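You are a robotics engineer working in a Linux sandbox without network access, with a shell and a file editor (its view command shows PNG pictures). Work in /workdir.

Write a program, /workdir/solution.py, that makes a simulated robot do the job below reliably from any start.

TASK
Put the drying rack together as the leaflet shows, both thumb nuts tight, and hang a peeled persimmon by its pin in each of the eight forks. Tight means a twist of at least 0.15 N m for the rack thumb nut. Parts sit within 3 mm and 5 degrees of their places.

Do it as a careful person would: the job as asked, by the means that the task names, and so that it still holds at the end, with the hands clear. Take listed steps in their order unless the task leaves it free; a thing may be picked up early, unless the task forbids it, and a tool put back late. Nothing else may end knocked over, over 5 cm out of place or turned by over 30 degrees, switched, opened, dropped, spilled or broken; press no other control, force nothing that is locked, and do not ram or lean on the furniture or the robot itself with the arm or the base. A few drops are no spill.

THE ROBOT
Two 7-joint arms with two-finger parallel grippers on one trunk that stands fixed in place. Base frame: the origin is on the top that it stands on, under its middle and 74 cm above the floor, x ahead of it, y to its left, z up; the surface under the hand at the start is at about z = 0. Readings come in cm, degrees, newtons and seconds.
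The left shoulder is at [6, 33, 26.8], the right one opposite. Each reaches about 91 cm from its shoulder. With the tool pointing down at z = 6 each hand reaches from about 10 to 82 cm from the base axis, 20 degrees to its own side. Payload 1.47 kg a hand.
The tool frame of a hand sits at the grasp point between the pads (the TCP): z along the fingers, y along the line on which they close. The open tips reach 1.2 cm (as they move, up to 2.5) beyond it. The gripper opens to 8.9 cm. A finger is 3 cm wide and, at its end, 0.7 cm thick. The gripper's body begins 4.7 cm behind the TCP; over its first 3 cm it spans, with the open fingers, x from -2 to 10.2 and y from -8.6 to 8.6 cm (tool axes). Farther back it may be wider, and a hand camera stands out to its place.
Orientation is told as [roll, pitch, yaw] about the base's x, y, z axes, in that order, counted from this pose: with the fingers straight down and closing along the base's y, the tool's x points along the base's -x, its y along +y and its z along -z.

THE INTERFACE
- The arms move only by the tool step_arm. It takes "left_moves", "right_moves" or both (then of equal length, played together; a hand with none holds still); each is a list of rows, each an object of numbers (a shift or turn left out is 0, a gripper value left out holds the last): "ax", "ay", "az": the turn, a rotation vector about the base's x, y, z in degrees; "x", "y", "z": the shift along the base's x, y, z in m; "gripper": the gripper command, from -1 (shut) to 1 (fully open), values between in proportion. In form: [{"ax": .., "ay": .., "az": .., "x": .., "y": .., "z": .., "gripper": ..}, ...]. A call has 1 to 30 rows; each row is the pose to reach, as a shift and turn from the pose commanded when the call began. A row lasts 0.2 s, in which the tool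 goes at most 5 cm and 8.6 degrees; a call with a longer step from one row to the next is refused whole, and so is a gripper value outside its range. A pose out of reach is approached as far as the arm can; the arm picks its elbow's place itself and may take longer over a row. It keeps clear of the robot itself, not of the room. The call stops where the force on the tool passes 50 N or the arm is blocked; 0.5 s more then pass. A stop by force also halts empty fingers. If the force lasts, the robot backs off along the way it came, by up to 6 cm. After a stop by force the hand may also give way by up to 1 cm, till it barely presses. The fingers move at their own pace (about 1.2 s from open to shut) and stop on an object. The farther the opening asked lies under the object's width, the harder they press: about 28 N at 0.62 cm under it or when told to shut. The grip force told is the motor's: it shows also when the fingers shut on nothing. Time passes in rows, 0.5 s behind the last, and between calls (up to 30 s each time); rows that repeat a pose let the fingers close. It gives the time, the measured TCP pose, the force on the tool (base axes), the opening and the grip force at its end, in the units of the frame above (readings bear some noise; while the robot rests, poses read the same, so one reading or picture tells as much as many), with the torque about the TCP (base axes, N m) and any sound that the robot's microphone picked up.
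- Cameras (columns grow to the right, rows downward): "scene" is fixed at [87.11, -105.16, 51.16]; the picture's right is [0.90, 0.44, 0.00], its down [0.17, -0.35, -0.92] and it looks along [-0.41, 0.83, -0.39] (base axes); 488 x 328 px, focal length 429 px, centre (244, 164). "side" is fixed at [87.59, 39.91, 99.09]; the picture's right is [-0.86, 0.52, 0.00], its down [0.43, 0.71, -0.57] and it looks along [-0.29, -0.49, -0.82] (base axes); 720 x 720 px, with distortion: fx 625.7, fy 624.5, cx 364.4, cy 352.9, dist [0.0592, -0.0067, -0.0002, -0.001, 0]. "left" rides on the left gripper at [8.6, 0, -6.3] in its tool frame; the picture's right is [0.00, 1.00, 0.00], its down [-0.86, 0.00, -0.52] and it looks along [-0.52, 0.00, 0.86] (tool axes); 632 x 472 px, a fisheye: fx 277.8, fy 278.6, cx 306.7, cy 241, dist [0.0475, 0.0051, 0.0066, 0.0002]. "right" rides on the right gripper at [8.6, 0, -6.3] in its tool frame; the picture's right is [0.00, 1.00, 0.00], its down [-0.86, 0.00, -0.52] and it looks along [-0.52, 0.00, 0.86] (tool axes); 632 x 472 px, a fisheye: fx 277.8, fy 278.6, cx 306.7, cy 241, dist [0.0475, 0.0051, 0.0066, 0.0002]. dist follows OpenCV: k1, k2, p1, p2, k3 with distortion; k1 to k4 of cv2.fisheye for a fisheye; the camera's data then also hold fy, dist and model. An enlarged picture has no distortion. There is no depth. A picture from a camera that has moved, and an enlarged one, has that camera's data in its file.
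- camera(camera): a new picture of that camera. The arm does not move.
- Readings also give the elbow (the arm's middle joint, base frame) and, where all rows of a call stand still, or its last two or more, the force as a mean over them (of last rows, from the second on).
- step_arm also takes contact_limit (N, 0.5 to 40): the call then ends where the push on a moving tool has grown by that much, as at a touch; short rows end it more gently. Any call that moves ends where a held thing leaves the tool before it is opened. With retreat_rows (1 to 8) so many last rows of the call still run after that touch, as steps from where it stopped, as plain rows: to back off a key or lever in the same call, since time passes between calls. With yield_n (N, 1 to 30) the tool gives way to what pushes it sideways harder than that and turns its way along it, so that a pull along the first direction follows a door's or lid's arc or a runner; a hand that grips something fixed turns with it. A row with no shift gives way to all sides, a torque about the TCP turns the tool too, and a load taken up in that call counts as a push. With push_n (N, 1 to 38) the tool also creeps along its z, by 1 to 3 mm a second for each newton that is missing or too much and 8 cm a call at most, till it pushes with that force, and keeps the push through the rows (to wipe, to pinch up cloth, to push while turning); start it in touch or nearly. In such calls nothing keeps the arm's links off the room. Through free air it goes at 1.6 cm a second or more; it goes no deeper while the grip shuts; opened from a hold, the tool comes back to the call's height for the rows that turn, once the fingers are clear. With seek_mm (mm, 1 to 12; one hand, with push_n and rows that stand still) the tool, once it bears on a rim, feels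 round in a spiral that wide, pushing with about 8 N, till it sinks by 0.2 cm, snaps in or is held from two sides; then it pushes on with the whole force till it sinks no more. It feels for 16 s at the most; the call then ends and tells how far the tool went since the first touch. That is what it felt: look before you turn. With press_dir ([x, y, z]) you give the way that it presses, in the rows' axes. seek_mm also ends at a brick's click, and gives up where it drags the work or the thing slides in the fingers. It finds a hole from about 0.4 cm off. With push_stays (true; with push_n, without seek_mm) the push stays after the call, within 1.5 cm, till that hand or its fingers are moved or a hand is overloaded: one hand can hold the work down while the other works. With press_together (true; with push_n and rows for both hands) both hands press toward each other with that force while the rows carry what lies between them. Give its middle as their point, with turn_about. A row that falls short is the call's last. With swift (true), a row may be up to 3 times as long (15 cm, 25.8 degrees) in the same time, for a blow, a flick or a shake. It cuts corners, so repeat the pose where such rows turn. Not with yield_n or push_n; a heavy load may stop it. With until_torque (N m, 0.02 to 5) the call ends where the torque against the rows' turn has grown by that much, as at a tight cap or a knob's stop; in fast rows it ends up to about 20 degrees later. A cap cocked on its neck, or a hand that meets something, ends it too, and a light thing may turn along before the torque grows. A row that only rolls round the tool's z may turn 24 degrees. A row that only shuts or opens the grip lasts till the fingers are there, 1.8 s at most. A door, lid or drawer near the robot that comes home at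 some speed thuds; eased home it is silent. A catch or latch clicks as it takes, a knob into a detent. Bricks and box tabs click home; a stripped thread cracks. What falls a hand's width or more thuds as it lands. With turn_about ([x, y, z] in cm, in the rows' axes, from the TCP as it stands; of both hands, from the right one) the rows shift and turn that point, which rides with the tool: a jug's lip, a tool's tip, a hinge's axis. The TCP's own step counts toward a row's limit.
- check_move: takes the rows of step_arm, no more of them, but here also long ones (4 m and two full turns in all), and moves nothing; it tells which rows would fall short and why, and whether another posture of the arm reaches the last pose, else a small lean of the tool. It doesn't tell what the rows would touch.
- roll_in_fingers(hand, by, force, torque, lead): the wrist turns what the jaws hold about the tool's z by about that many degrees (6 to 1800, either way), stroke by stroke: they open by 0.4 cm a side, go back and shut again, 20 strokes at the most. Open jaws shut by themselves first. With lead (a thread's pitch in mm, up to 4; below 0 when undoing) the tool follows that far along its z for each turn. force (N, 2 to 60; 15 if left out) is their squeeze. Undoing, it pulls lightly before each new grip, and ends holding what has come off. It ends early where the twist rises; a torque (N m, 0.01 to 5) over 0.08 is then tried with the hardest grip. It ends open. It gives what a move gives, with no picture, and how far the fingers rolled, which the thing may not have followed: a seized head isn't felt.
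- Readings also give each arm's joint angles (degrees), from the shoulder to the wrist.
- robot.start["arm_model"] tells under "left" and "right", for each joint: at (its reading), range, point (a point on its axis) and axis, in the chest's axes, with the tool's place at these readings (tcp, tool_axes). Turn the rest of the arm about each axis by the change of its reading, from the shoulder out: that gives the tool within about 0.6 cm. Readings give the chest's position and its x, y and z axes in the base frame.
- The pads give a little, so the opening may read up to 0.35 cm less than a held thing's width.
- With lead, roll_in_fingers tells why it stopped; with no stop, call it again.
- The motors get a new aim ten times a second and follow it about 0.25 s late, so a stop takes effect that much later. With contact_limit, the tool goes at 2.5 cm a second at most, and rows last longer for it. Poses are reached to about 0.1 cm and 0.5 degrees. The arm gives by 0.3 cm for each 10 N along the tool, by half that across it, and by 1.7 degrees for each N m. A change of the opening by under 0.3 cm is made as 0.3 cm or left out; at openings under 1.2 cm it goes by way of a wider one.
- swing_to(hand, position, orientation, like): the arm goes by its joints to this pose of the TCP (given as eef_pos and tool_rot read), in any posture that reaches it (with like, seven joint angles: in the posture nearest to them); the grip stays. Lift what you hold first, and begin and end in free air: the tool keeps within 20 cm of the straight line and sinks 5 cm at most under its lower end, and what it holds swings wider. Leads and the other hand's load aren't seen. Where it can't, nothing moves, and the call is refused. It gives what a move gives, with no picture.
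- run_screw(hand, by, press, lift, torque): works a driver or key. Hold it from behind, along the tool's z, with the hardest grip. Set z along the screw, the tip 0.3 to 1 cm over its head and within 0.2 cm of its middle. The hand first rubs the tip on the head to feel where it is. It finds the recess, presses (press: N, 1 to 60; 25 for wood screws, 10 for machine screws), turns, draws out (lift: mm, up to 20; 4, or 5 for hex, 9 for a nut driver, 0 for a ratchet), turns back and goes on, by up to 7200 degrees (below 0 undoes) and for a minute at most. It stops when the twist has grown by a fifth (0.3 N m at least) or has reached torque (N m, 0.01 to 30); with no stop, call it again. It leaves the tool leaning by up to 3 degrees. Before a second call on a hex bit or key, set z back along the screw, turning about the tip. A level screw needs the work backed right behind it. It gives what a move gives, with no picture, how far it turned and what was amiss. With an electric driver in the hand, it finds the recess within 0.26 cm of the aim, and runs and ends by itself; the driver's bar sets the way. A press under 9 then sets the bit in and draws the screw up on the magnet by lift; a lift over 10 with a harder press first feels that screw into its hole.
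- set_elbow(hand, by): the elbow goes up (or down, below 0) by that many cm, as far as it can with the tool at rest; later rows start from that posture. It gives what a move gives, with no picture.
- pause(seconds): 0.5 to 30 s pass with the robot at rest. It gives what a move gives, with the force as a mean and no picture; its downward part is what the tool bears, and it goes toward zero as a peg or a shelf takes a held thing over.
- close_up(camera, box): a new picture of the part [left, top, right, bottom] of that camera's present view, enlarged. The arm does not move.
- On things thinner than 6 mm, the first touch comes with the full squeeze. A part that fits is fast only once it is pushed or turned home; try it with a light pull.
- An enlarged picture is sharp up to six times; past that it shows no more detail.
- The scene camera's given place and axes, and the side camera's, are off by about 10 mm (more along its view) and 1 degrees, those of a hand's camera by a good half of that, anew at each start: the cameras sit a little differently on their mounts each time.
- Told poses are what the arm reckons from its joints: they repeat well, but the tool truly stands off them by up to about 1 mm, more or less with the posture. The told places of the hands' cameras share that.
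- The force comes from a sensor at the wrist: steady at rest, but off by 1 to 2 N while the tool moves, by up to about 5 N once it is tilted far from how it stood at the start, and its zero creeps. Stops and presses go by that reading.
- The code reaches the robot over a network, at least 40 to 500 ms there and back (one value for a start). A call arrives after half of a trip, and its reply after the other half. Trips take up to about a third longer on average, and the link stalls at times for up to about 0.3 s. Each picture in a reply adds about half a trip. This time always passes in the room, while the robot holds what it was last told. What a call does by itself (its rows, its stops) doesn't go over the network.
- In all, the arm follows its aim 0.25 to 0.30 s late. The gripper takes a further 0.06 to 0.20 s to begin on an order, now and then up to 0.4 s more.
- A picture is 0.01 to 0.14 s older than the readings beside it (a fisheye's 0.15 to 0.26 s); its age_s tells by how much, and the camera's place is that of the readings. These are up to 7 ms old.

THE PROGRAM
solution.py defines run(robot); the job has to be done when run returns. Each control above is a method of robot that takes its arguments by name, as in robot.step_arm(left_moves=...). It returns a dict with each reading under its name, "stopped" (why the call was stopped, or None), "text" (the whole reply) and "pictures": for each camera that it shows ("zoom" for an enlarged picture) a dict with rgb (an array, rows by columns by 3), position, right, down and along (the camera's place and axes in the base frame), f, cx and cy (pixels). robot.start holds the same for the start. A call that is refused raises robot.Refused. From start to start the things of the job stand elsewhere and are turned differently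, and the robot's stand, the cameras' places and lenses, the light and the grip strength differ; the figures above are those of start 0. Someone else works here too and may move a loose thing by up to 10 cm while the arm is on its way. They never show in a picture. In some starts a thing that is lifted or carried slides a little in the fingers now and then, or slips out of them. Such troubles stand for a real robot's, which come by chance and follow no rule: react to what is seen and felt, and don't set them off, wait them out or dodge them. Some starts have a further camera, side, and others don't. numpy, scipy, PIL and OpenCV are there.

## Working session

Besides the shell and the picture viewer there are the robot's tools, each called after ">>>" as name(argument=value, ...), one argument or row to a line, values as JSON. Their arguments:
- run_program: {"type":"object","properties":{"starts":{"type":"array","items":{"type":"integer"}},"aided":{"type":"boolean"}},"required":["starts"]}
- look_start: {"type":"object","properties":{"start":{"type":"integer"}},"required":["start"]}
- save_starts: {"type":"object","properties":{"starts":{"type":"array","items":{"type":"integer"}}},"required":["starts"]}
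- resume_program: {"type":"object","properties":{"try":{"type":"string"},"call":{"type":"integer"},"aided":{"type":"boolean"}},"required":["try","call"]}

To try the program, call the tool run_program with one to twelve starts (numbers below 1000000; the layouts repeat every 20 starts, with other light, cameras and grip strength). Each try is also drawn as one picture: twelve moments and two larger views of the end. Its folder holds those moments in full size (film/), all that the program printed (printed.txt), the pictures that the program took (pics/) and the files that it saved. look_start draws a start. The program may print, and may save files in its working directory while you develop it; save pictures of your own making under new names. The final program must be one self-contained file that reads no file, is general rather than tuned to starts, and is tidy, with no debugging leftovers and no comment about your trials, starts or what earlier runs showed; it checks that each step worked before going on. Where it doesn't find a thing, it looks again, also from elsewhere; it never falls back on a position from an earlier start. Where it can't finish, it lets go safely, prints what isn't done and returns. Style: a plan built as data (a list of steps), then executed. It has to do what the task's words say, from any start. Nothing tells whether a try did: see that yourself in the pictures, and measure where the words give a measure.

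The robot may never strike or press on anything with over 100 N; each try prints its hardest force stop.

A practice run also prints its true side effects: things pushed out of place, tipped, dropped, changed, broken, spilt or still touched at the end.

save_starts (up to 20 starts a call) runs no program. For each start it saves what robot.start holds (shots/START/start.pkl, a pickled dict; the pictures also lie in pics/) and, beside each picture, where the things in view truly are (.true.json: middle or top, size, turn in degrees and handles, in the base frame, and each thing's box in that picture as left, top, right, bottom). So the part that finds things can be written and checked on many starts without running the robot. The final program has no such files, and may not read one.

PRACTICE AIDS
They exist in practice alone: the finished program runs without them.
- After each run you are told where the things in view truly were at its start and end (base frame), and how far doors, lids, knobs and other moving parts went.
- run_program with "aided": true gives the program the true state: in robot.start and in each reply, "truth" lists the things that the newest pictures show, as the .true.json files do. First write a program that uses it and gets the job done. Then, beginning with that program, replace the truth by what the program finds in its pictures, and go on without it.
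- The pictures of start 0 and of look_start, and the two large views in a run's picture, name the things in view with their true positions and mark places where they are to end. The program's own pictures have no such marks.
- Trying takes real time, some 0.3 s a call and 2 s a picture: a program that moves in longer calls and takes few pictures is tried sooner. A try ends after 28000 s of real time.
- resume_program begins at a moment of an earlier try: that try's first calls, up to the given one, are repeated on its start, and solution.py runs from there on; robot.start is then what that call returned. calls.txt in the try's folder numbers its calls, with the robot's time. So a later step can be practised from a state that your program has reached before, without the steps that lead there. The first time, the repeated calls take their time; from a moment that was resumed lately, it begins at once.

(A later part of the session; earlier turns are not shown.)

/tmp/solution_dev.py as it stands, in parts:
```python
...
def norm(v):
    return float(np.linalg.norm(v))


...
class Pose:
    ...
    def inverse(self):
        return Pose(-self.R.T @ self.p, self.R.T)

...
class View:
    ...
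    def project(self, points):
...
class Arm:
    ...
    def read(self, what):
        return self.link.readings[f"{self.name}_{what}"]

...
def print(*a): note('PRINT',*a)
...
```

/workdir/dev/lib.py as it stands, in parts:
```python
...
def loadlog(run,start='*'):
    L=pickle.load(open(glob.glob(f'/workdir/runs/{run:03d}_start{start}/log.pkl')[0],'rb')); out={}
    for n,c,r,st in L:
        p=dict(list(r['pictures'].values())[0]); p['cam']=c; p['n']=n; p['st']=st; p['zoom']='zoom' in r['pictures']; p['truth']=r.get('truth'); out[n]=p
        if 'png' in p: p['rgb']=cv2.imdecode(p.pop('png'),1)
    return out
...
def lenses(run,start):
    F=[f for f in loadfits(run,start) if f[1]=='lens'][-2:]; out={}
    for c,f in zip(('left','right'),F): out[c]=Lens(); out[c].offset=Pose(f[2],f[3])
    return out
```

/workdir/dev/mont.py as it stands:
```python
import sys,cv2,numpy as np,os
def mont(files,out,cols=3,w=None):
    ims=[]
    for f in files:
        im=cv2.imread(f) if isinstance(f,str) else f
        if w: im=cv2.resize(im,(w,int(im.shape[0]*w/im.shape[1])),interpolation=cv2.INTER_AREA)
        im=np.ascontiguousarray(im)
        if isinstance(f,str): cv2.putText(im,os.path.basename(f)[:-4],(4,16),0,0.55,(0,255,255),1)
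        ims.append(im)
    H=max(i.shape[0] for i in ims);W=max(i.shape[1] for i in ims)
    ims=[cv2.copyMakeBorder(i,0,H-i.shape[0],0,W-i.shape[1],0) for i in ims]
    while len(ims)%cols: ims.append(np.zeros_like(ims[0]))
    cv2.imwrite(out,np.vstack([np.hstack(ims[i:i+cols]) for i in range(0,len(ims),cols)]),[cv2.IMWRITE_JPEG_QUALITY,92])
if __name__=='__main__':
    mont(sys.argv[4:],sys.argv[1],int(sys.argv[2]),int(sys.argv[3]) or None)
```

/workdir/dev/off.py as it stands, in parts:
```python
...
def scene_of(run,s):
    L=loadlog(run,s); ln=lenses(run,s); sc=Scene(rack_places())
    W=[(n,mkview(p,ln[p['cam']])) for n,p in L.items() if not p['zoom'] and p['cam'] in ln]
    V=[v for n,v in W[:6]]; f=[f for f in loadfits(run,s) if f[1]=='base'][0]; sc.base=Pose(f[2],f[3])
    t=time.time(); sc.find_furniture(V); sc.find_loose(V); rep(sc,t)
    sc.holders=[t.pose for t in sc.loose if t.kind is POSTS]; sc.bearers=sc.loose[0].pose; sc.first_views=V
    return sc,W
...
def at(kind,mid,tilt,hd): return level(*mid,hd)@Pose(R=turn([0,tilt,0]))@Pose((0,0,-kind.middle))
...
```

View /tmp/b.png

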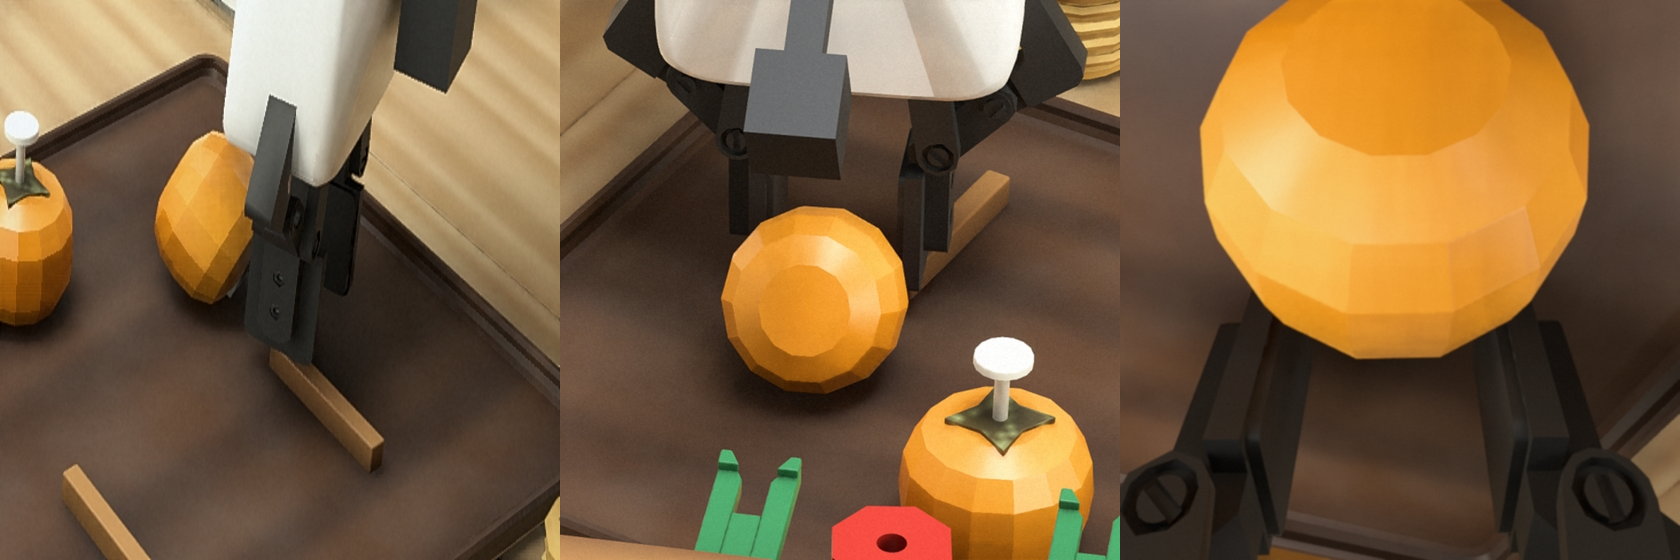

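```bash
cd /workdir; cat dev/lib.py; python3 - <<'E'
import json,glob,numpy as np
for s in range(20):
    T={}
    for f in glob.glob(f'shots/{s}/pics/*.true.json'):
        d=json.load(open(f))
        for t in (d if isinstance(d,list) else d.get('things',d)): T[t['name']]=t
    if 'fork rail' in T and 'fork rail tray' in T:
        r,t=T['fork rail'],T['fork rail tray']; a=np.radians(t['yaw']); d=np.array(r['centre'][:2])-t['centre'][:2]
        print(s,t['centre'][:2],t['yaw'],np.round([d@[np.cos(a),np.sin(a)],d@[-np.sin(a),np.cos(a)]],1),(r['yaw']-t['yaw'])%180)
E
```

```text
import glob,pickle,sys,os
sys.path.insert(0,'/workdir/dev')
for _f in sorted(glob.glob('/workdir/src/*.py')):
    exec(compile(open(_f).read(),_f,'exec'))
from mont import mont
np.set_printoptions(suppress=True,precision=3,linewidth=200)
def loadlog(run,start='*'):
    L=pickle.load(open(glob.glob(f'/workdir/runs/{run:03d}_start{start}/log.pkl')[0],'rb')); out={}
    for n,c,r,st in L:
        p=dict(list(r['pictures'].values())[0]); p['cam']=c; p['n']=n; p['st']=st; p['zoom']='zoom' in r['pictures']; p['truth']=r.get('truth'); out[n]=p
        if 'png' in p: p['rgb']=cv2.imdecode(p.pop('png'),1)
    return out
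def draw(view,items,im=None,sc=1):
    if im is None: im=cv2.resize(view.rgb[:,:,::-1],None,fx=sc,fy=sc,interpolation=cv2.INTER_CUBIC).copy()
    for shape,pose in items:
        i=shape.visible(pose.local(view.eye.p)); P=pose.at(shape.points[i]); P=P[view.clear(P)]
        for u in (view.project(P)+0.5)*sc-0.5: cv2.circle(im,(int(round(u[0]*16)),int(round(u[1]*16))),14,(255,255,0),-1,cv2.LINE_AA,4)
    return im
def paramfit(build,par,free,pose,V,spans=(0.3,0.2,0.12,0.1),dof=(0,1,5)):
    from scipy.optimize import least_squares
    from scipy.spatial import cKDTree
    par=dict(par)
    for span in spans:
        s=build(**par); T=cKDTree(s.points); S=[]
        for v in V:
            p,n,w=Traces(v,s,pose,span).planes()
            if len(p): S.append((v,T.query(p)[1],n,w))
        D=[]
        for k in free:
            for e in (1e-4,-1e-4):
                q=build(**{**par,k:par[k]+e})
                if len(q.points)==len(s.points): D.append((q.points-s.points)/e); break
        D=np.array(D)
        def tw(x):
            t=np.zeros(6); t[list(dof)]=x[:len(dof)]; return t
        def res(x):
            P=pose.nudged(tw(x)).at(s.points+np.tensordot(x[len(dof):],D,1))
            return np.concatenate([(v.eye.local(P[i])*n).sum(1)*np.sqrt(w) for v,i,n,w in S]+[x*0.01])
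        r=least_squares(res,np.zeros(len(dof)+len(free)),loss='cauchy',f_scale=0.025)
        pose=pose.nudged(tw(r.x))
        for k,d in zip(free,r.x[len(dof):]): par[k]+=d
    print({k:round(float(par[k]),3) for k in free},pose.p,round(pose.yaw,2),'med',np.median(abs(r.fun)).round(4),len(r.fun))
    return par,pose

def toolpose(d,c): return Pose(d[c+'_eef_pos'],Rotation.from_euler('xyz',d[c+'_tool_rot'],degrees=True).as_matrix()@TOOL_DOWN)
def mkview(p,lens): return View(p,lens,[(hand_screen(round(p['st'][p['cam']+'_opening'],1)),toolpose(p['st'],p['cam']))])
def loadfits(run,start): return pickle.load(open(f'/workdir/runs/{run:03d}_start{start}/fits.pkl','rb'))
def lenses(run,start):
    F=[f for f in loadfits(run,start) if f[1]=='lens'][-2:]; out={}
    for c,f in zip(('left','right'),F): out[c]=Lens(); out[c].offset=Pose(f[2],f[3])
    return out
0 [52.8, 22.0] 91.0 [ 5.7 -5.6] 84.0
1 [52.5, 22.0] 90.0 [5. 0.] 90.0
2 [52.1, 22.4] 91.0 [5. 0.] 90.0
4 [52.5, 22.0] 90.0 [5. 0.] 90.0
5 [52.5, 22.0] 90.0 [5. 0.] 90.0
6 [51.8, 20.7] 89.0 [ 5. -0.] 90.0
7 [51.8, 20.5] 89.0 [ 7.7 -2.5] 92.0
8 [52.5, 22.0] 90.0 [ 4.9 -2.8] 89.0
10 [52.5, 22.0] 90.0 [5. 0.] 90.0
11 [52.5, 20.9] 91.0 [5. 0.] 90.0
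12 [52.5, 22.0] 90.0 [5. 0.] 90.0
13 [52.7, 17.1] 89.0 [ 5. -0.] 90.0
14 [52.5, 22.0] 90.0 [5. 0.] 90.0
15 [52.8, 22.1] 93.0 [5. 0.] 90.0
16 [52.5, 22.0] 90.0 [5. 0.] 90.0
17 [51.8, 12.8] 91.0 [ 5.  -0.1] 90.0
18 [52.6, 22.3] 89.0 [ 4.9 -5.8] 88.0
19 [53.0, 22.5] 92.0 [ 5.  -0.1] 90.0
```

```bash
cd /workdir; cat > /tmp/t6.py <<'E'
exec(open('/workdir/dev/off.py').read())
L=loadlog(27,38); ln=lenses(27,38); sc,W=scene_of(27,38)
tray=min(sc.trays,key=lambda t:norm(t.p-sc.bearers.p)); print(tray.p,tray.yaw,(tray.inverse()@sc.bearers).p)
V=[(n,v) for n,v in W if 1400<n<1475 and L[n]['cam']=='left']; print([n for n,v in V])
g=np.stack(np.meshgrid(np.arange(-10,10,0.04),np.arange(-11,11,0.04)),-1); P=tray.at(np.concatenate([g,np.full(g.shape[:2]+(1,),1.5)],-1).reshape(-1,3))
ims=[]
for n,v in V[:3]:
    u=v.project(P).reshape(*g.shape).astype(np.float32); im=cv2.remap(np.ascontiguousarray(v.rgb[:,:,::-1]),u[...,0],u[...,1],cv2.INTER_CUBIC)
    for k in range(-10,11):
        x=int((k+10)/0.04); y=int((k+11)/0.04)
        for j in range(-11,12): cv2.circle(im,(x,int((j+11)/0.04)),2 if (k%5==0 and j%5==0) else 1,(255,255,0),-1)
    ims.append(im)
cv2.imwrite('/tmp/b.png',np.hstack(ims))
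E
python3 /tmp/t6.py
```

```text
[52.735 22.402 -0.153] -0.35406055317559576 [5.761 4.75  1.705]
[1436, 1438, 1440, 1460, 1462, 1464]
```

View /tmp/b.png

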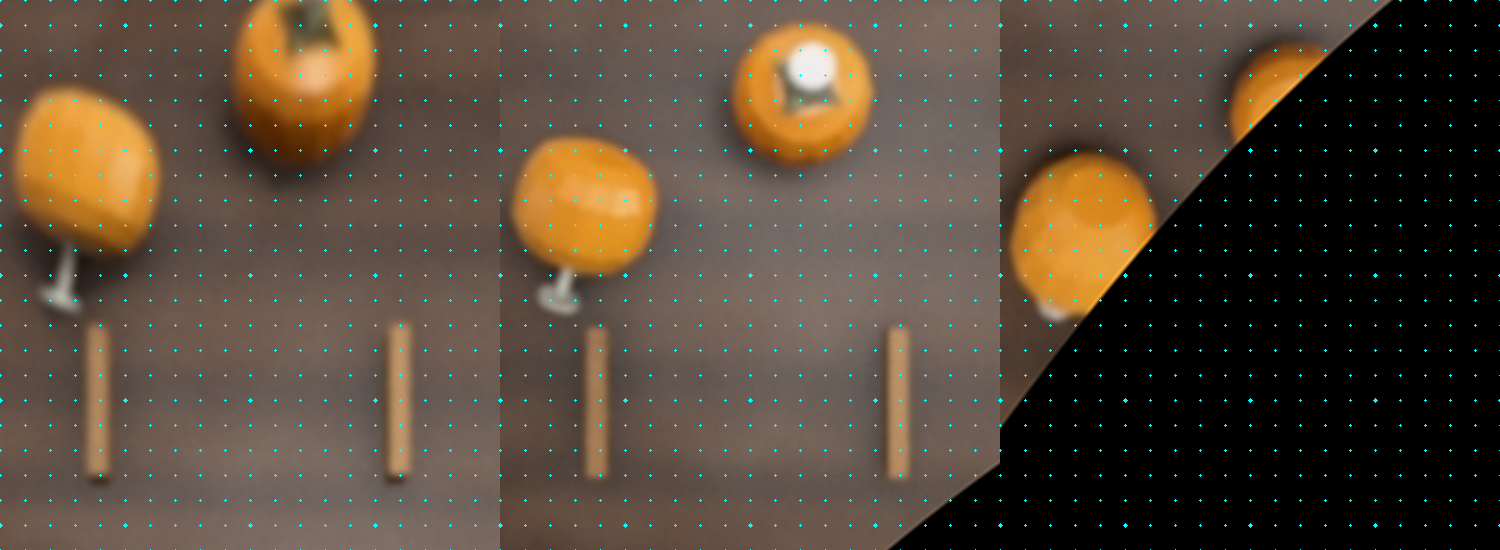

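```bash
cd /workdir; cat src/00_head.py src/10_geometry.py src/20_shapes.py src/30_views.py
```

```text
"""Builds the persimmon drying rack and hangs eight persimmons in it.

Lengths are in cm and angles in degrees, in the robot's base frame unless said otherwise.
"""

import collections
import copy
import functools
import heapq
import itertools
import math
from dataclasses import dataclass, field

import cv2
import numpy as np
from scipy.optimize import linear_sum_assignment
from scipy.spatial import ConvexHull, cKDTree
from scipy.spatial.transform import Rotation

# ------------------------------------------------------------------ geometry

UP = np.array([0.0, 0.0, 1.0])
TOOL_DOWN = np.diag([-1.0, 1.0, -1.0])


def vec(*values):
    return np.array(values, float)


def unit(v):
    v = np.asarray(v, float)
    return v / (np.linalg.norm(v, axis=-1, keepdims=True) + 1e-12)


def norm(v):
    return float(np.linalg.norm(v))


def wrap(angle, period=360.0):
    return (angle + period / 2) % period - period / 2


def turn(rotvec):
    """Rotation matrix of a rotation vector in degrees."""
    return Rotation.from_rotvec(np.asarray(rotvec, float), degrees=True).as_matrix()


def rotvec_of(matrix):
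    return Rotation.from_matrix(matrix).as_rotvec(degrees=True)


def spin(angle):
    return turn([0.0, 0.0, angle])


def heading(v):
    return math.degrees(math.atan2(v[1], v[0]))


def bearing(angle):
    return vec(math.cos(math.radians(angle)), math.sin(math.radians(angle)), 0.0)


def between(a, b):
    """Rotation vector of the shortest turn that takes direction a to direction b."""
    axis = np.cross(a, b)
    angle = math.degrees(math.atan2(norm(axis), float(np.dot(a, b))))
    if norm(axis) < 1e-9:
        axis = np.cross(a, [0.6, 0.8, 0.0])
    return unit(axis) * angle


class Pose:
    """A rigid placement: axes R and origin p."""

    def __init__(self, p=(0.0, 0.0, 0.0), R=None):
        self.p = np.array(p, float)
        self.R = np.eye(3) if R is None else np.array(R, float)

    def __matmul__(self, other):
        return Pose(self.at(other.p), self.R @ other.R)

    def inverse(self):
        return Pose(-self.R.T @ self.p, self.R.T)

    def at(self, points):
        return np.asarray(points, float) @ self.R.T + self.p

    def local(self, points):
        return (np.asarray(points, float) - self.p) @ self.R

    def shifted(self, shift):
        return Pose(self.p + shift, self.R)

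    def nudged(self, twist):
        """Shifted by twist[:3] and turned about its own origin by twist[3:]."""
        return Pose(self.p + twist[:3], turn(twist[3:]) @ self.R)

    def offset_from(self, other):
        return np.concatenate([self.p - other.p, rotvec_of(self.R @ other.R.T)])

    @property
    def yaw(self):
        return heading(self.R[:, 0])

    @property
    def tilt(self):
        return math.degrees(math.acos(float(np.clip(self.R[2, 2], -1.0, 1.0))))


def level(x, y, z, yaw=0.0):
    return Pose((x, y, z), spin(yaw))


# -------------------------------------------------------------------- shapes

def ring(radius, corners, phase=0.0):
    angles = np.radians(phase + np.arange(corners) * 360.0 / corners)
    return radius * np.stack([np.cos(angles), np.sin(angles)], 1)


def oblong(x0, x1, y0, y1):
    return np.array([[x0, y0], [x1, y0], [x1, y1], [x0, y1]], float)


def square(half):
    return oblong(-half, half, -half, half)


class Shape:
    """A thing as convex blocks, as edge samples to match in pictures, and as a cloud to keep clear of."""

    def __init__(self, spacing, grain=0.6):
        self.spacing, self.grain = spacing, grain
        self.blocks = []
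        self.hulls = []
        self.rows = []

    def edge(self, a, b, face, other, crease=True, weight=1.0):
        """An edge between two faces; one that is no crease shows only as an outline."""
        a, b = np.asarray(a, float), np.asarray(b, float)
        count = max(1, round(norm(b - a) / self.spacing))
        for share in (np.arange(count) + 0.5) / count:
            self.rows.append([*(a + share * (b - a)), *unit(b - a), *face, *other, crease, weight])

    def line(self, polygon, z, weight=1.0, face=UP, closed=True):
        """An outline that lies flat in a level face."""
        corners = [vec(x, y, z) for x, y in polygon]
        for a, b in zip(corners, corners[1:] + corners[:1] if closed else corners[1:]):
            self.edge(a, b, face, face, True, weight)

    def block(self, corners):
        hull = ConvexHull(corners)
        self.blocks.append(np.unique(hull.equations.round(6), axis=0))
        self.hulls.append(hull)

    def prism(self, polygon, z0, z1, top=1.0, bottom=1.0, sides=1.0, creases=True):
        """An upright convex prism; top, bottom and sides weigh its edges."""
        low = np.array([[x, y, z0] for x, y in polygon])
        high = low + (z1 - z0) * UP
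        self.block(np.vstack([low, high]))
        normals = unit(np.cross(np.roll(low, -1, 0) - low, UP))
        for i, normal in enumerate(normals):
            j = (i + 1) % len(low)
            if top:
                self.edge(high[i], high[j], UP, normal, creases, top)
            if bottom:
                self.edge(low[i], low[j], -UP, normal, creases, bottom)
            if sides:
                self.edge(low[j], high[j], normal, normals[j], False, sides)

    def lathe(self, profile, corners, weight=1.0):
        """A convex body of revolution from (radius, height) pairs, seen by its outline."""
        rings = np.array([[[x, y, z] for x, y in ring(r, corners)] for r, z in profile])
        self.block(rings.reshape(-1, 3))
        ahead = np.roll(rings, -1, 1)
        sides = unit(np.cross(ahead[:-1] - rings[:-1], rings[1:] - rings[:-1]))
        faces = [np.tile(-UP, (corners, 1)), *sides, np.tile(UP, (corners, 1))]
        for k, i in itertools.product(range(len(profile)), range(corners)):
            self.edge(rings[k, i], ahead[k, i], faces[k][i], faces[k + 1][i], False, weight)
            if k + 1 < len(profile):
                self.edge(rings[k, i], rings[k + 1, i], sides[k, i - 1], sides[k, i], False, weight)

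    def done(self):
        table = np.array(self.rows, float).reshape(-1, 14)
        self.points, self.tangents = table[:, 0:3], table[:, 3:6]
        self.face, self.other = table[:, 6:9], table[:, 9:12]
        self.crease, self.weight = table[:, 12] > 0, table[:, 13]
        return self

    def skins(self):
        """For each block, points spread over its surface."""
        skins = []
        for hull in self.hulls:
            points = [hull.points]
            for triangle in hull.points[hull.simplices]:
                count = math.ceil(1.4 * np.linalg.norm(triangle - np.roll(triangle, 1, 0), axis=1).max() / self.grain)
                shares = np.array([(i, j, count - i - j) for i in range(count + 1) for j in range(count + 1 - i)])
                points.append(shares @ triangle / count)
            points = np.vstack(points)
            skins.append(points[np.unique(np.round(points / self.grain), axis=0, return_index=True)[1]])
        return skins

    def cloud(self):
        return np.vstack(self.skins)

    def boxes(self):
        return np.array([np.stack([hull.min_bound, hull.max_bound], 1).ravel() for hull in self.hulls])

    def contains(self, point):
        return any((planes[:, :3] @ point + planes[:, 3] < 0.0).all() for planes in self.blocks)

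    def hides(self, eye, points, margin):
        """Which sight lines from the eye to the points pass through a block grown by margin."""
        hidden = np.zeros(len(points), bool)
        for planes in self.blocks:
            start = planes[:, :3] @ eye + planes[:, 3] - margin
            rate = (points - eye) @ planes[:, :3].T
            share = -start / np.where(np.abs(rate) < 1e-9, 1e-9, rate)
            enter = np.where(rate < 0, share, 0.0).max(1)
            leave = np.where(rate >= 0, share, 1.0).min(1)
            hidden |= np.maximum(enter, 0.0) < np.minimum(leave, 1.0)
        return hidden

    def visible(self, eye):
        sight = unit(eye - self.points)
        first, second = (self.face * sight).sum(1), (self.other * sight).sum(1)
        shown = np.where(self.crease, np.maximum(first, second) > 0, first * second < 0)
        shown &= np.abs((self.tangents * sight).sum(1)) < 0.97
        index = np.flatnonzero(shown)
        return index[~self.hides(eye, self.points[index], -0.02)]


# ------------------------------------------------------- pictures and fitting

class Lens:
    """How a camera sits off its told place: a shift and a turn in its own axes."""

    def __init__(self):
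        self.offset = Pose()


class View:
    """One picture with its camera, and the things that stand in the way in it."""

    def __init__(self, picture, lens, screens=()):
        self.rgb = np.asarray(picture["rgb"])
        axes = np.stack([picture["right"], picture["down"], picture["along"]], 1)
        left, _, right = np.linalg.svd(axes)
        self.told = Pose(picture["position"], left @ right)
        self.lens = lens
        self.screens = list(screens)
        self.focal = vec(picture["f"], picture.get("fy", picture["f"]))
        self.centre = vec(picture["cx"], picture["cy"]) - 0.5
        self.size = vec(self.rgb.shape[1], self.rgb.shape[0])
        self.model = picture.get("model")
        self.dist = picture.get("dist")
        self.smoothed = {}

    @property
    def eye(self):
        return self.told @ self.lens.offset

    def behind(self, screens):
        """The same view with more things in the way."""
        view = copy.copy(self)
        view.screens = self.screens + list(screens)
        return view

    def bent(self, angle):
        k, square_ = self.dist, angle * angle
        return angle * (1 + square_ * (k[0] + square_ * (k[1] + square_ * (k[2] + square_ * k[3]))))

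    def project(self, points):
        q = self.eye.local(points)
        if self.model == "fisheye":
            radius = np.hypot(q[..., 0], q[..., 1]) + 1e-9
            flat = q[..., :2] * (self.bent(np.arctan2(radius, q[..., 2])) / radius)[..., None]
        else:
            flat = q[..., :2] / np.maximum(q[..., 2:], 1e-3)
            if self.model == "radial":
                r2 = (flat ** 2).sum(-1, keepdims=True).clip(0, 2)
                flat = flat * (1 + r2 * (self.dist[0] + r2 * self.dist[1]))
        return self.centre + self.focal * flat

    def rays(self, pixels):
        flat = (np.asarray(pixels, float) - self.centre) / self.focal
        radius = np.linalg.norm(flat, axis=-1, keepdims=True) + 1e-9
        if self.model == "fisheye":
            angles = np.linspace(0.0, 1.5, 300)
            angle = np.interp(radius, self.bent(angles), angles)
        else:
            angle = np.arctan(radius)
        return np.concatenate([flat / radius * np.sin(angle), np.cos(angle)], -1) @ self.eye.R.T

    def shows(self, points, border=3.0):
        pixels = self.project(points)
        inside = ((pixels > border) & (pixels < self.size - 1 - border)).all(-1)
        ahead = unit(self.eye.local(points))[..., 2]
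        return inside & (ahead > 0.52)

    def clear(self, points, margin=0.15):
        """Which points are in the picture with no screen in front of them."""
        free = self.shows(points)
        for shape, pose in self.screens:
            index = np.flatnonzero(free)
            free[index] = ~shape.hides(pose.local(self.eye.p), pose.local(points[index]), margin)
        return free

    def uncovered(self, but=()):
        """1 where the picture shows the room and none of its screens, else 0."""
        mask = np.uint8(cv2.blur(self.rgb.max(-1), (5, 5)) > 12)
        mask[[0, 1, -2, -1]] = mask[:, [0, 1, -2, -1]] = 0
        for shape, pose in self.screens:
            for skin in shape.skins if shape not in but else ():
                points = pose.at(skin)
                pixels = self.project(points[unit(self.eye.local(points))[:, 2] > 0.2])
                if len(pixels) > 2:
                    cv2.fillConvexPoly(mask, cv2.convexHull(np.int32(np.rint(pixels))), 0)
        return np.float32(cv2.erode(mask, np.ones((5, 5), np.uint8)))

    def sample(self, image, points):
        pixels = self.project(points).astype(np.float32)
        return cv2.remap(image, pixels[..., 0], pixels[..., 1], cv2.INTER_LINEAR, borderMode=cv2.BORDER_REPLICATE)

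    def smooth(self, sigma):
        sigma = 0.7 * 1.5 ** max(0, round(math.log(max(sigma, 0.1) / 0.7, 1.5)))
        if sigma not in self.smoothed:
            self.smoothed[sigma] = cv2.GaussianBlur(self.rgb.astype(np.float32), (0, 0), sigma)
        return self.smoothed[sigma], sigma


class Traces:
    """The contrast across each visible edge sample of a placed shape, up to span to either side."""

    STEPS = 24

    def __init__(self, view, shape, pose, span):
        eye = view.eye
        index = shape.visible(pose.local(eye.p))
        self.index = index = index[view.clear(pose.at(shape.points[index]))]
        self.view, self.shape, self.span = view, shape, span
        self.points = pose.at(shape.points[index])
        self.tangents = shape.tangents[index] @ pose.R.T
        self.across = unit(np.cross(self.tangents, self.points - eye.p))
        self.weight = shape.weight[index]
        self.step = span / self.STEPS
        self.contrast = np.zeros((len(index), 2 * self.STEPS + 1))
        if len(index):
            self.measure(view.focal[0] / np.median(np.linalg.norm(self.points - eye.p, axis=1)))

    def measure(self, scale):
        image, sigma = self.view.smooth(0.8 * self.step * scale)
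        lag = max(1, round(sigma / scale / self.step))
        offsets = np.arange(-self.STEPS - lag, self.STEPS + lag + 1) * self.step
        lines = self.points[:, None] + offsets[:, None] * self.across[:, None]
        slide = 0.2 * self.shape.spacing * self.tangents[:, None]
        colour = sum(self.view.sample(image, lines + k * slide) for k in (-1, 0, 1)) / 3
        change = np.linalg.norm(colour[:, 2 * lag:] - colour[:, :-2 * lag], axis=2)
        self.contrast = change / (30.0 + np.linalg.norm(colour, axis=2).mean(1, keepdims=True))

    def rates(self, origin):
        """How far each sample moves across its edge for a twist about origin."""
        lever = np.cross(self.points - origin, self.across) * math.radians(1.0)
        return np.hstack([self.across, lever])

    def planes(self):
        """For each sample on an edge: its place in the shape, its sight plane, its weight."""
        c, offsets = self.contrast, np.arange(-self.STEPS, self.STEPS + 1) * self.step
        peak = np.zeros_like(c, bool)
        peak[:, 1:-1] = (c[:, 1:-1] >= c[:, :-2]) & (c[:, 1:-1] > c[:, 2:]) & (c[:, 1:-1] > FAINT_EDGE)
        merit = peak * c / (c + CLEAR_EDGE) * np.exp(-(offsets / self.span) ** 2)
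        rows = np.flatnonzero(peak.any(1))
        best = merit[rows].argmax(1)
        before, here, after = c[rows, best - 1], c[rows, best], c[rows, best + 1]
        shift = offsets[best] + self.step * 0.5 * (before - after) / (before - 2 * here + after - 1e-9)
        eye = self.view.eye
        normals = unit(np.cross(self.tangents[rows], self.points[rows] + shift[:, None] * self.across[rows] - eye.p))
        return self.shape.points[self.index[rows]], normals @ eye.R, self.weight[rows] * here / (here + CLEAR_EDGE)


FAINT_EDGE, CLEAR_EDGE = 0.025, 0.08


def search(shape, pose, views, moves, span):
    """The best of a grid of poses. moves lists (twist of one step, steps to either side)."""
    counts = np.stack(np.meshgrid(*[np.arange(-n, n + 1) for _, n in moves]), -1).reshape(-1, len(moves))
    twists = counts @ np.array([twist for twist, _ in moves], float)
    score, total = np.zeros(len(twists)), 1e-6
    for view in views:
        traces = Traces(view, shape, pose, span)
        merit = traces.contrast / (traces.contrast + CLEAR_EDGE)
        merit = np.pad(merit - merit.mean(1, keepdims=True), ((0, 0), (1, 1)))
        columns = np.rint(twists @ traces.rates(pose.p).T / traces.step).astype(int) + Traces.STEPS + 1
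        score += merit[np.arange(len(merit)), columns.clip(0, merit.shape[1] - 1)] @ traces.weight
        total += traces.weight.sum()
    best = score.argmax()
    return pose.nudged(twists[best]), score[best] / total


def adjust(sightings, pose, prior, stiffness, scale, lens=None):
    """Robust least squares on sight planes, for the pose and, if given, the lens's offset."""
    size = 12 if lens else 6
    for _ in range(4):
        normal, pull = np.zeros((size, size)), np.zeros(size)
        normal[:6, :6] += stiffness
        pull[:6] -= stiffness @ pose.offset_from(prior)
        for view, (points, planes, weight) in sightings:
            eye, world = view.eye, pose.at(points)
            seen, across = eye.local(world), planes @ eye.R.T
            miss = (seen * planes).sum(1)
            weight = weight * np.clip(1 - (miss / scale) ** 2, 0, 1) ** 2 / EDGE_NOISE ** 2
            rates = [across, np.cross(world - pose.p, across) * math.radians(1.0)]
            if lens:
                rates += [-planes, -np.cross(seen, planes) * math.radians(1.0)]
            rates = np.hstack(rates)
            normal += rates.T @ (rates * weight[:, None])
            pull -= rates.T @ (miss * weight)
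        if lens:
            normal[6:, 6:] += np.eye(6) / MOUNT_ERROR ** 2
            pull[6:] -= lens.offset.offset_from(Pose()) / MOUNT_ERROR ** 2
        change = np.linalg.solve(normal, pull)
        pose = pose.nudged(change[:6])
        if lens:
            lens.offset = lens.offset @ Pose(change[6:9], turn(change[9:]))
    return pose


EDGE_NOISE, MOUNT_ERROR = 0.06, 0.8


def about(pivot):
    """The matrix that takes a twist about the origin to the same twist about the pivot."""
    matrix = np.eye(6)
    matrix[:3, 3:] = np.cross(np.eye(3), pivot).T * math.radians(1.0)
    return matrix


def leeway(shift, turning, axes=np.eye(3), pivot=np.zeros(3)):
    """Stiffness of a prior from the deviations that it allows along and about three axes through a pivot."""
    stiffness = np.diag(1.0 / np.concatenate([np.broadcast_to(shift, 3), np.broadcast_to(turning, 3)]) ** 2)
    change = np.kron(np.eye(2), axes.T) @ about(pivot)
    return change.T @ stiffness @ change


def fit(shape, pose, views, stiffness, spans=(0.3, 0.18, 0.12), prior=None):
    """The pose that lays the shape's edges on the pictures' edges."""
    prior = prior or pose
    for span in spans:
        sightings = [(view, Traces(view, shape, pose, span).planes()) for view in views]
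        pose = adjust(sightings, pose, prior, stiffness, span)
    return pose


def support(shape, pose, views, within=0.06):
    """The share of the shape's visible edges that the pictures show within that distance."""
    shown, total = 0.0, 8.0
    for view in views:
        near = max(within, 0.9 * norm(pose.p - view.eye.p) / view.focal[0])
        traces = Traces(view, shape, pose, 2.5 * near)
        points, planes, weight = traces.planes()
        miss = (view.eye.local(pose.at(points)) * planes).sum(1)
        shown += weight[np.abs(miss) < near].sum()
        total += traces.weight.sum()
    return float(shown / total)


def level_moves(reach, turning):
    """A grid of shifts over the table and of turns about the vertical, for search."""
    return [([reach / 8, 0, 0, 0, 0, 0], 8), ([0, reach / 8, 0, 0, 0, 0], 8), ([0, 0, 0, 0, 0, turning / 3], 3 if turning else 0)]


ON_TABLE = leeway((1.0, 1.0, 0.03), (0.1, 0.1, 5.0))
RESTING = leeway((0.5, 0.5, 0.15), (1.5, 1.5, 5.0))


def locate(shape, guesses, views, stiffness, reach=1.2, turning=4.5, spans=(0.3, 0.2, 0.15)):
    """The best fit that any of the guesses leads to, and its support."""
    tried = [search(shape, guess, views, level_moves(reach, turning), 1.6 * reach) for guess in guesses]
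    fits = [fit(shape, pose, views, stiffness, spans) for pose, _ in sorted(tried, key=lambda pair: -pair[1])[:4]]
    return max(((pose, support(shape, pose, views)) for pose in fits), key=lambda pair: pair[1])


def calibrate(lens, views, base):
    """Finds the lens's offset and the base together. Gives the base and its support in each view."""
    sightings = []
    for view in views:
        seen, _ = search(BASE, base, [view], level_moves(2.0, 3.5), 3.2)
        seen, _ = search(BASE, seen, [view], level_moves(0.5, 1.0), 0.9)
        seen = fit(BASE, seen, [view], leeway(0.5, 1.0), (0.35, 0.25))
        sightings.append((view, Traces(view, BASE, seen, 0.2).planes()))
    prior = base
    for scale in (3.0, 1.0, 0.4):
        base = adjust(sightings, base, prior, ON_TABLE, scale, lens)
    for span in (0.25, 0.15, 0.12):
        sightings = [(view, Traces(view, BASE, base, span).planes()) for view in views]
        base = adjust(sightings, base, prior, ON_TABLE, span, lens)
    return base, [support(BASE, base, [view]) for view in views]
```

```bash
cd /workdir; for s in 44 41 30; do echo == $s; grep -B6 "TROUBLE the fingers met" runs/027_start$s/log.txt | grep -E "INSPECTED|inspected|ODD|settled|stopped" | cut -c1-190 | head -24; done; cat src/35_overhead.py src/38_recognise.py
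```

```text
== 44
456 INSPECTED r post [ 46.2 -15.9   1. ] t90 sup [0.51, 0.54, 0.43] true [45.1, -15.3, 1.0] t90
460 ODD l w2.0 lean 30 pitch 60 cost 0.6 tips [0.06 0.   6.5 ] open 4.0
464 settled post [ 50.56 -18.54   1.1 ] y35.5 t92.6 sup [0.54]
466    [step_arm] stopped in row 12 (left hand): the force on the tool (touch)
974 INSPECTED l thumb nut [45.2  7.   1.3] t90 sup [0.63, 0.63, 0.69] true [45.2, 7.2, 1.3] t90
978 ODD r w2.6 lean 30 pitch 120 cost 6.5 tips [0.26 0.   1.4 ] open 4.6
982 settled thumb nut [45.17  8.1   1.32] y-74.7 t89.3 sup [0.62]
984    [step_arm] stopped in row 9 (right hand): the force on the tool (touch)
1010 INSPECTED l thumb nut [45.2  7.   1.3] t90 sup [0.62, 0.62, 0.7] true [45.2, 7.2, 1.3] t90
1016 ODD r w2.6 lean 30 pitch 120 cost 8.0 tips [0.26 0.   1.4 ] open 4.6
1020 settled thumb nut [45.18  8.11  1.36] y-64.9 t89.4 sup [0.61]
1022    [step_arm] stopped in row 8 (right hand): the force on the tool (touch)
== 41
== 30
# ------------------------------------------------------ finding things by colour

AREA, WIDE_AREA, CELL = (16.0, 78.0, -70.0, 48.0), (10.0, 80.0, -76.0, 60.0), 0.4


def ramp(value, low, high):
    return np.clip((value - low) / (high - low), 0.0, 1.0)


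def colour_layers(view):
    """Soft colour classes from ratios of the channels, which exposure leaves alone."""
    logs = np.log(view.smooth(0.7)[0] + 8.0)
    red, yellow = logs[..., 0] - logs[..., 1], logs[..., 1] - logs[..., 2]
    warmth = red + yellow
    return {
        "orange": ramp(yellow, 0.55, 0.75) * ramp(red, 0.12, 0.28),
        "red": ramp(red - yellow, 0.15, 0.35) * ramp(yellow, -0.12, -0.03),
        "green": ramp(-red, 0.1, 0.35) * ramp(yellow, 0.0, 0.15),
        "wood": ramp(warmth, 0.42, 0.7) * ramp(-yellow, -0.85, -0.65) * ramp(yellow - 0.5 * red, 0.0, 0.12)
        * ramp(red - 0.5 * yellow, -0.08, 0.04),
        "pale": ramp(-warmth, -0.3, -0.18) * ramp(logs.mean(-1) - np.median(logs), -0.2, 0.1),
        "warm": np.clip(warmth, -0.1, 0.7),
        "light": logs.mean(-1),
    }


@dataclass
class Pattern:
    """Patches (colour layer, height, outlines, weight) whose weighted means add up where a thing lies."""

    patches: list
    yaws: range
    least: float
    apart: float


class Overhead:
    """Pictures laid over each other on level grids, one for each colour layer and height.

    A lift raises all heights. With earlier pictures, only what is new since then counts.
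    """

    def __init__(self, views, lift=0.0, area=AREA, earlier=None):
        self.views, self.lift = views, lift
        self.earlier = earlier and Overhead(earlier, lift, area)
        self.layers = [colour_layers(view) for view in views]
        self.open = [view.uncovered() for view in views]
        self.grid = np.stack(np.meshgrid(np.arange(*area[:2], CELL), np.arange(*area[2:], CELL), indexing="ij"), -1)
        self.slices = {}

    def sights(self, points):
        """For each view: where the points lie in its picture, and how well it sees them."""
        for view, uncovered in zip(self.views, self.open):
            pixels = view.project(points).astype(np.float32)
            steep = np.clip(unit(view.eye.p - points)[..., 2], 0.0, 1.0)
            yield pixels, cv2.remap(uncovered, pixels, None, cv2.INTER_LINEAR) * steep ** 3 * (steep > 0.5)

    def sees(self, points):
        return bool((sum(weight for _, weight in self.sights(points[None])) > 0.25).all())

    def slice(self, layer, z):
        if z not in self.slices:
            self.slices[z] = list(self.sights(np.dstack([self.grid, np.full(self.grid.shape[:2], z + self.lift)])))
        total = sum(weight for _, weight in self.slices[z])
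        summed = sum(weight * cv2.remap(layers[layer], pixels, None, cv2.INTER_LINEAR)
                     for layers, (pixels, weight) in zip(self.layers, self.slices[z]))
        image = summed / np.maximum(total, 1e-3)
        if self.earlier:
            image = np.maximum(image - self.earlier.slice(layer, z)[0], 0.0)
        return np.float32(image), np.float32(total > 0.02)

    def mean_under(self, image, seen, outlines, yaw):
        """The mean of the image under the turned outlines, and the share of them that is seen."""
        corners = [outline @ spin(yaw)[:2, :2].T / CELL for outline in outlines]
        half = math.ceil(max(np.abs(c).max() for c in corners)) + 1
        fine = np.zeros((3 * (2 * half + 1),) * 2, np.uint8)
        cv2.fillPoly(fine, [np.int32(np.rint(3 * (c[:, ::-1] + half) + 1)) for c in corners], 255)
        kernel = cv2.resize(np.float32(fine), (2 * half + 1,) * 2, interpolation=cv2.INTER_AREA)
        total, share = (cv2.filter2D(a, -1, kernel / kernel.sum(), borderType=cv2.BORDER_CONSTANT) for a in (image * seen, seen))
        return total / np.maximum(share, 1e-3), share

    def find(self, pattern, most, lenient=False):
        """The best matches as (score, x, y, yaw)."""
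        slices = [self.slice(layer, z) for layer, z, _, _ in pattern.patches]
        scores = []
        for yaw in pattern.yaws:
            means, shares = zip(*(self.mean_under(*pair, patch[2], yaw) for pair, patch in zip(slices, pattern.patches)))
            score = sum(patch[3] * mean for patch, mean in zip(pattern.patches, means))
            scores.append(score * ramp(np.min(shares, 0), 0.25, 0.6))
        best, which = np.max(scores, 0), np.argmax(scores, 0)
        found = []
        while len(found) < most and best.max() > pattern.least * (0.4 if lenient else 1.0):
            cell = np.unravel_index(best.argmax(), best.shape)
            found.append((float(best[cell]), *self.grid[cell], pattern.yaws[which[cell]]))
            best[np.linalg.norm(self.grid - self.grid[cell], axis=-1) < pattern.apart] = 0.0
        return found


def disc(radius):
    return [ring(radius, 16)]


def band(inner, outer):
    return [ring(outer, 16), ring(inner, 16)]


def frame(x, y, width):
    return [oblong(-x - width, x + width, -y - width, y + width), oblong(-x, x, -y, y)]


def mirrored(x0, x1, y0, y1):
    return [oblong(x0, x1, y0, y1), oblong(-x1, -x0, -y1, -y0)]


BASE_PATTERN = Pattern([("warm", 2.0, mirrored(-12.6, 12.6, 2.9, 6.4), -1.0),
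                        ("warm", 2.0, [oblong(-13.6, 13.6, -2.0, 2.0)], 0.5),
                        ("warm", 2.0, frame(13.2, 7.0, 1.0), 0.5)], range(0, 180, 3), 0.2, 12.0)
TRAY_PATTERN = Pattern([("light", 1.0, frame(14.4, 11.4, 1.4), -1.0),
                        ("light", 1.0, frame(16.3, 13.3, 1.4), 1.0)], range(0, 180, 3), 0.3, 20.0)
LEAFLET_PATTERN = Pattern([("pale", 0.0, [oblong(-20.5, 20.5, -12.0, -10.4)], -0.5)] + [patch for z in (1.5, 5.0, 9.0) for patch in (
    ("pale", z, [oblong(-20.5, 20.5, leaflet_front(z) - 0.4, leaflet_front(z) + 0.8)], 0.33),
    ("pale", z, [oblong(x, x + 2.5, leaflet_front(z) - 1.0, leaflet_front(z) + 1.0) for x in (-24.0, 21.5)], -0.17))],
    range(30, 150, 3), 0.4, 20.0)
RAIL_PATTERN = Pattern([("green", 1.6, [o + [x, 0] for x in FORK_PLACES for o in mirrored(-0.9, 0.9, 1.6, 5.6)], 1.0),
                        ("green", 1.6, [oblong(x - 2.4, x + 2.4, -6, 6) for x in (-8, 0, 8)], -1.0)], range(0, 180, 3), 0.3, 12.0)
STANDING_POST_PATTERN = Pattern([patch for z in (3.0, 5.0, 7.5, 10.0) for patch in
                                 (("wood", z, disc(0.8), 0.25), ("wood", z, band(1.7, 2.6), -0.25))], range(1), 0.15, 3.0)
LYING_POST_PATTERN = Pattern([("wood", 1.6, [oblong(-5, 5, -0.8, 0.8)], 1.0),
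                              ("wood", 1.6, frame(5.8, 1.5, 0.8), -1.0)], range(0, 180, 6), 0.25, 4.0)
NUT_PATTERN = Pattern([("red", 1.6, disc(1.2), 1.0), ("red", 1.6, band(2.0, 3.0), -1.0)], range(1), 0.3, 2.4)
FRUIT_PATTERN = Pattern([("orange", 2.6, band(1.0, 2.4), 1.0), ("orange", 2.6, band(3.1, 3.9), -0.6)], range(1), 0.35, 4.4)


# ------------------------------------------------- a part that lies any which way

class Likeness:
    """Rates many poses of a part at once by one picture's edges and colours, blurred to a scale."""

    def __init__(self, view, kind, near):
        self.view, self.kind = view, kind
        self.density = view.focal[0] / norm(near - view.eye.p)
        image, sigma = view.smooth(0.03 * self.density)
        shade = 30.0 + np.linalg.norm(image, axis=2, keepdims=True)
        gx, gy = (cv2.Sobel(image, cv2.CV_32F, *order) * sigma / 4 / shade for order in ((1, 0), (0, 1)))
        doubled = np.dstack([(gx * gx - gy * gy).sum(2), 2 * (gx * gy).sum(2)])
        strength = np.sqrt(np.linalg.norm(doubled, axis=2, keepdims=True))
        layers = np.dstack([doubled / (strength + CLEAR_EDGE) ** 2 / sigma, colour_layers(view)[kind.colour]])
        self.layers = np.float32(layers * view.uncovered(but=(BASE, HOLDER, RAIL, POST if kind is not POSTS else None))[..., None])
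        self.blurred = self.layers

    def blur(self, scale):
        sigma = max(1.0, scale * self.density)
        self.blurred = cv2.GaussianBlur(self.layers, (0, 0), sigma)
        edges = self.blurred[..., :2] * 1.5 * sigma
        self.blurred[..., :2] = edges / np.maximum(np.linalg.norm(edges, axis=2, keepdims=True), 1.0)

    def under(self, pixels):
        column, row = np.moveaxis(np.rint(pixels.clip(0, self.view.size - 1)).astype(int), -1, 0)
        return self.blurred[row, column]

    def rate(self, origins, axes):
        shape, view = self.kind.shape, self.view
        eyes = np.einsum("nji,nj->ni", axes, view.eye.p - origins)
        first, second = (eyes @ normals.T - (normals * shape.points).sum(1) for normals in (shape.face, shape.other))
        shown = np.where(shape.crease, np.maximum(first, second) > 0, first * second < 0)
        which, index = np.nonzero(shown & (~shape.crease | (np.arange(len(shape.points)) % 2 == 0)))
        points, tangents = (np.einsum("nij,nj->ni", axes[which], table[index]) for table in (shape.points, shape.tangents))
        pixels = view.project(origins[which] + points)
        du, dv = unit(view.project(origins[which] + points + 0.05 * tangents) - pixels).T
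        edges, weight = self.under(pixels), shape.weight[index] * (1 + shape.crease[index])
        match = edges[:, 0] * (dv * dv - du * du) - edges[:, 1] * 2 * du * dv
        inner = self.kind.coloured[::len(self.kind.coloured) // 30]
        colour = self.under(view.project(origins[:, None] + inner @ axes.transpose(0, 2, 1)))[..., 2].mean(1)
        return np.bincount(which, weight * match, len(origins)) / (np.bincount(which, weight, len(origins)) + 8.0) + 0.6 * colour


def fittest(scores, axes, count):
    """The indices of the best poses, of which no more than a twelfth point the same way."""
    kept, crowds = [], collections.Counter()
    for i in np.argsort(-scores):
        way = tuple(np.rint(2.5 * axes[i, :, 2]))
        crowds[way] += 1
        if crowds[way] <= count / 12:
            kept.append(i)
    return kept[:count]


def recognise(thing, views, floor):
    """The pose and support of a part near where it was seen, by letting many poses climb toward the pictures."""
    kind, shape, chance = thing.kind, thing.kind.shape, np.random.default_rng(0)
    judges = [Likeness(view, kind, thing.middle) for view in views]
    middle = vec(0.0, 0.0, kind.middle)
    levers = np.sqrt([(np.cross(shape.points - middle, axis) ** 2).sum(1).mean() for axis in np.eye(3)])

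    def rate(middles, axes):
        origins = middles - axes @ middle
        sunk = floor - 0.3 - (origins[:, 2] + (axes[:, 2] @ shape.points[::9].T).min(1))
        return sum(judge.rate(origins, axes) for judge in judges) / len(judges) - 0.3 * np.maximum(sunk, 0.0)

    likely = chance.choice([guess.R for guess in [thing.pose, *thing.guesses]], 800) @ turn(chance.normal(0, 20 / levers ** 0.5, (800, 3)))
    axes = np.concatenate([likely, Rotation.from_quat(chance.normal(size=(800, 4))).as_matrix()])
    middles = thing.middle + chance.normal(0, [1.0, 1.0, 1.3], (len(axes), 3))
    for scale, rounds, count in ((0.9, 8, 900), (0.6, 10, 450), (0.4, 14, 240), (0.25, 20, 120), (0.15, 25, 60), (0.09, 25, 12)):
        for judge in judges:
            judge.blur(scale * min(1.0, levers.mean() / 2.5))
        scores = rate(middles, axes)
        for _ in range(rounds):
            steps = chance.normal(size=(len(axes), 6)) * scale * chance.choice([0.15, 0.4, 1.0], (len(axes), 1))
            trial = middles + steps[:, :3], axes @ turn(np.degrees(1.5 * steps[:, 3:] / levers))
            rated = rate(*trial)
            better = rated > scores
            middles[better], axes[better], scores[better] = trial[0][better], trial[1][better], rated[better]
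        kept = fittest(scores, axes, count)
        middles, axes = middles[kept], axes[kept]
    fits = [fit(shape, Pose(p - R @ middle, R), views, leeway(0.5, 6.0)) for p, R in zip(middles[:6], axes)]
    return max(((pose, support(shape, pose, views)) for pose in fits), key=lambda pair: pair[1])
```

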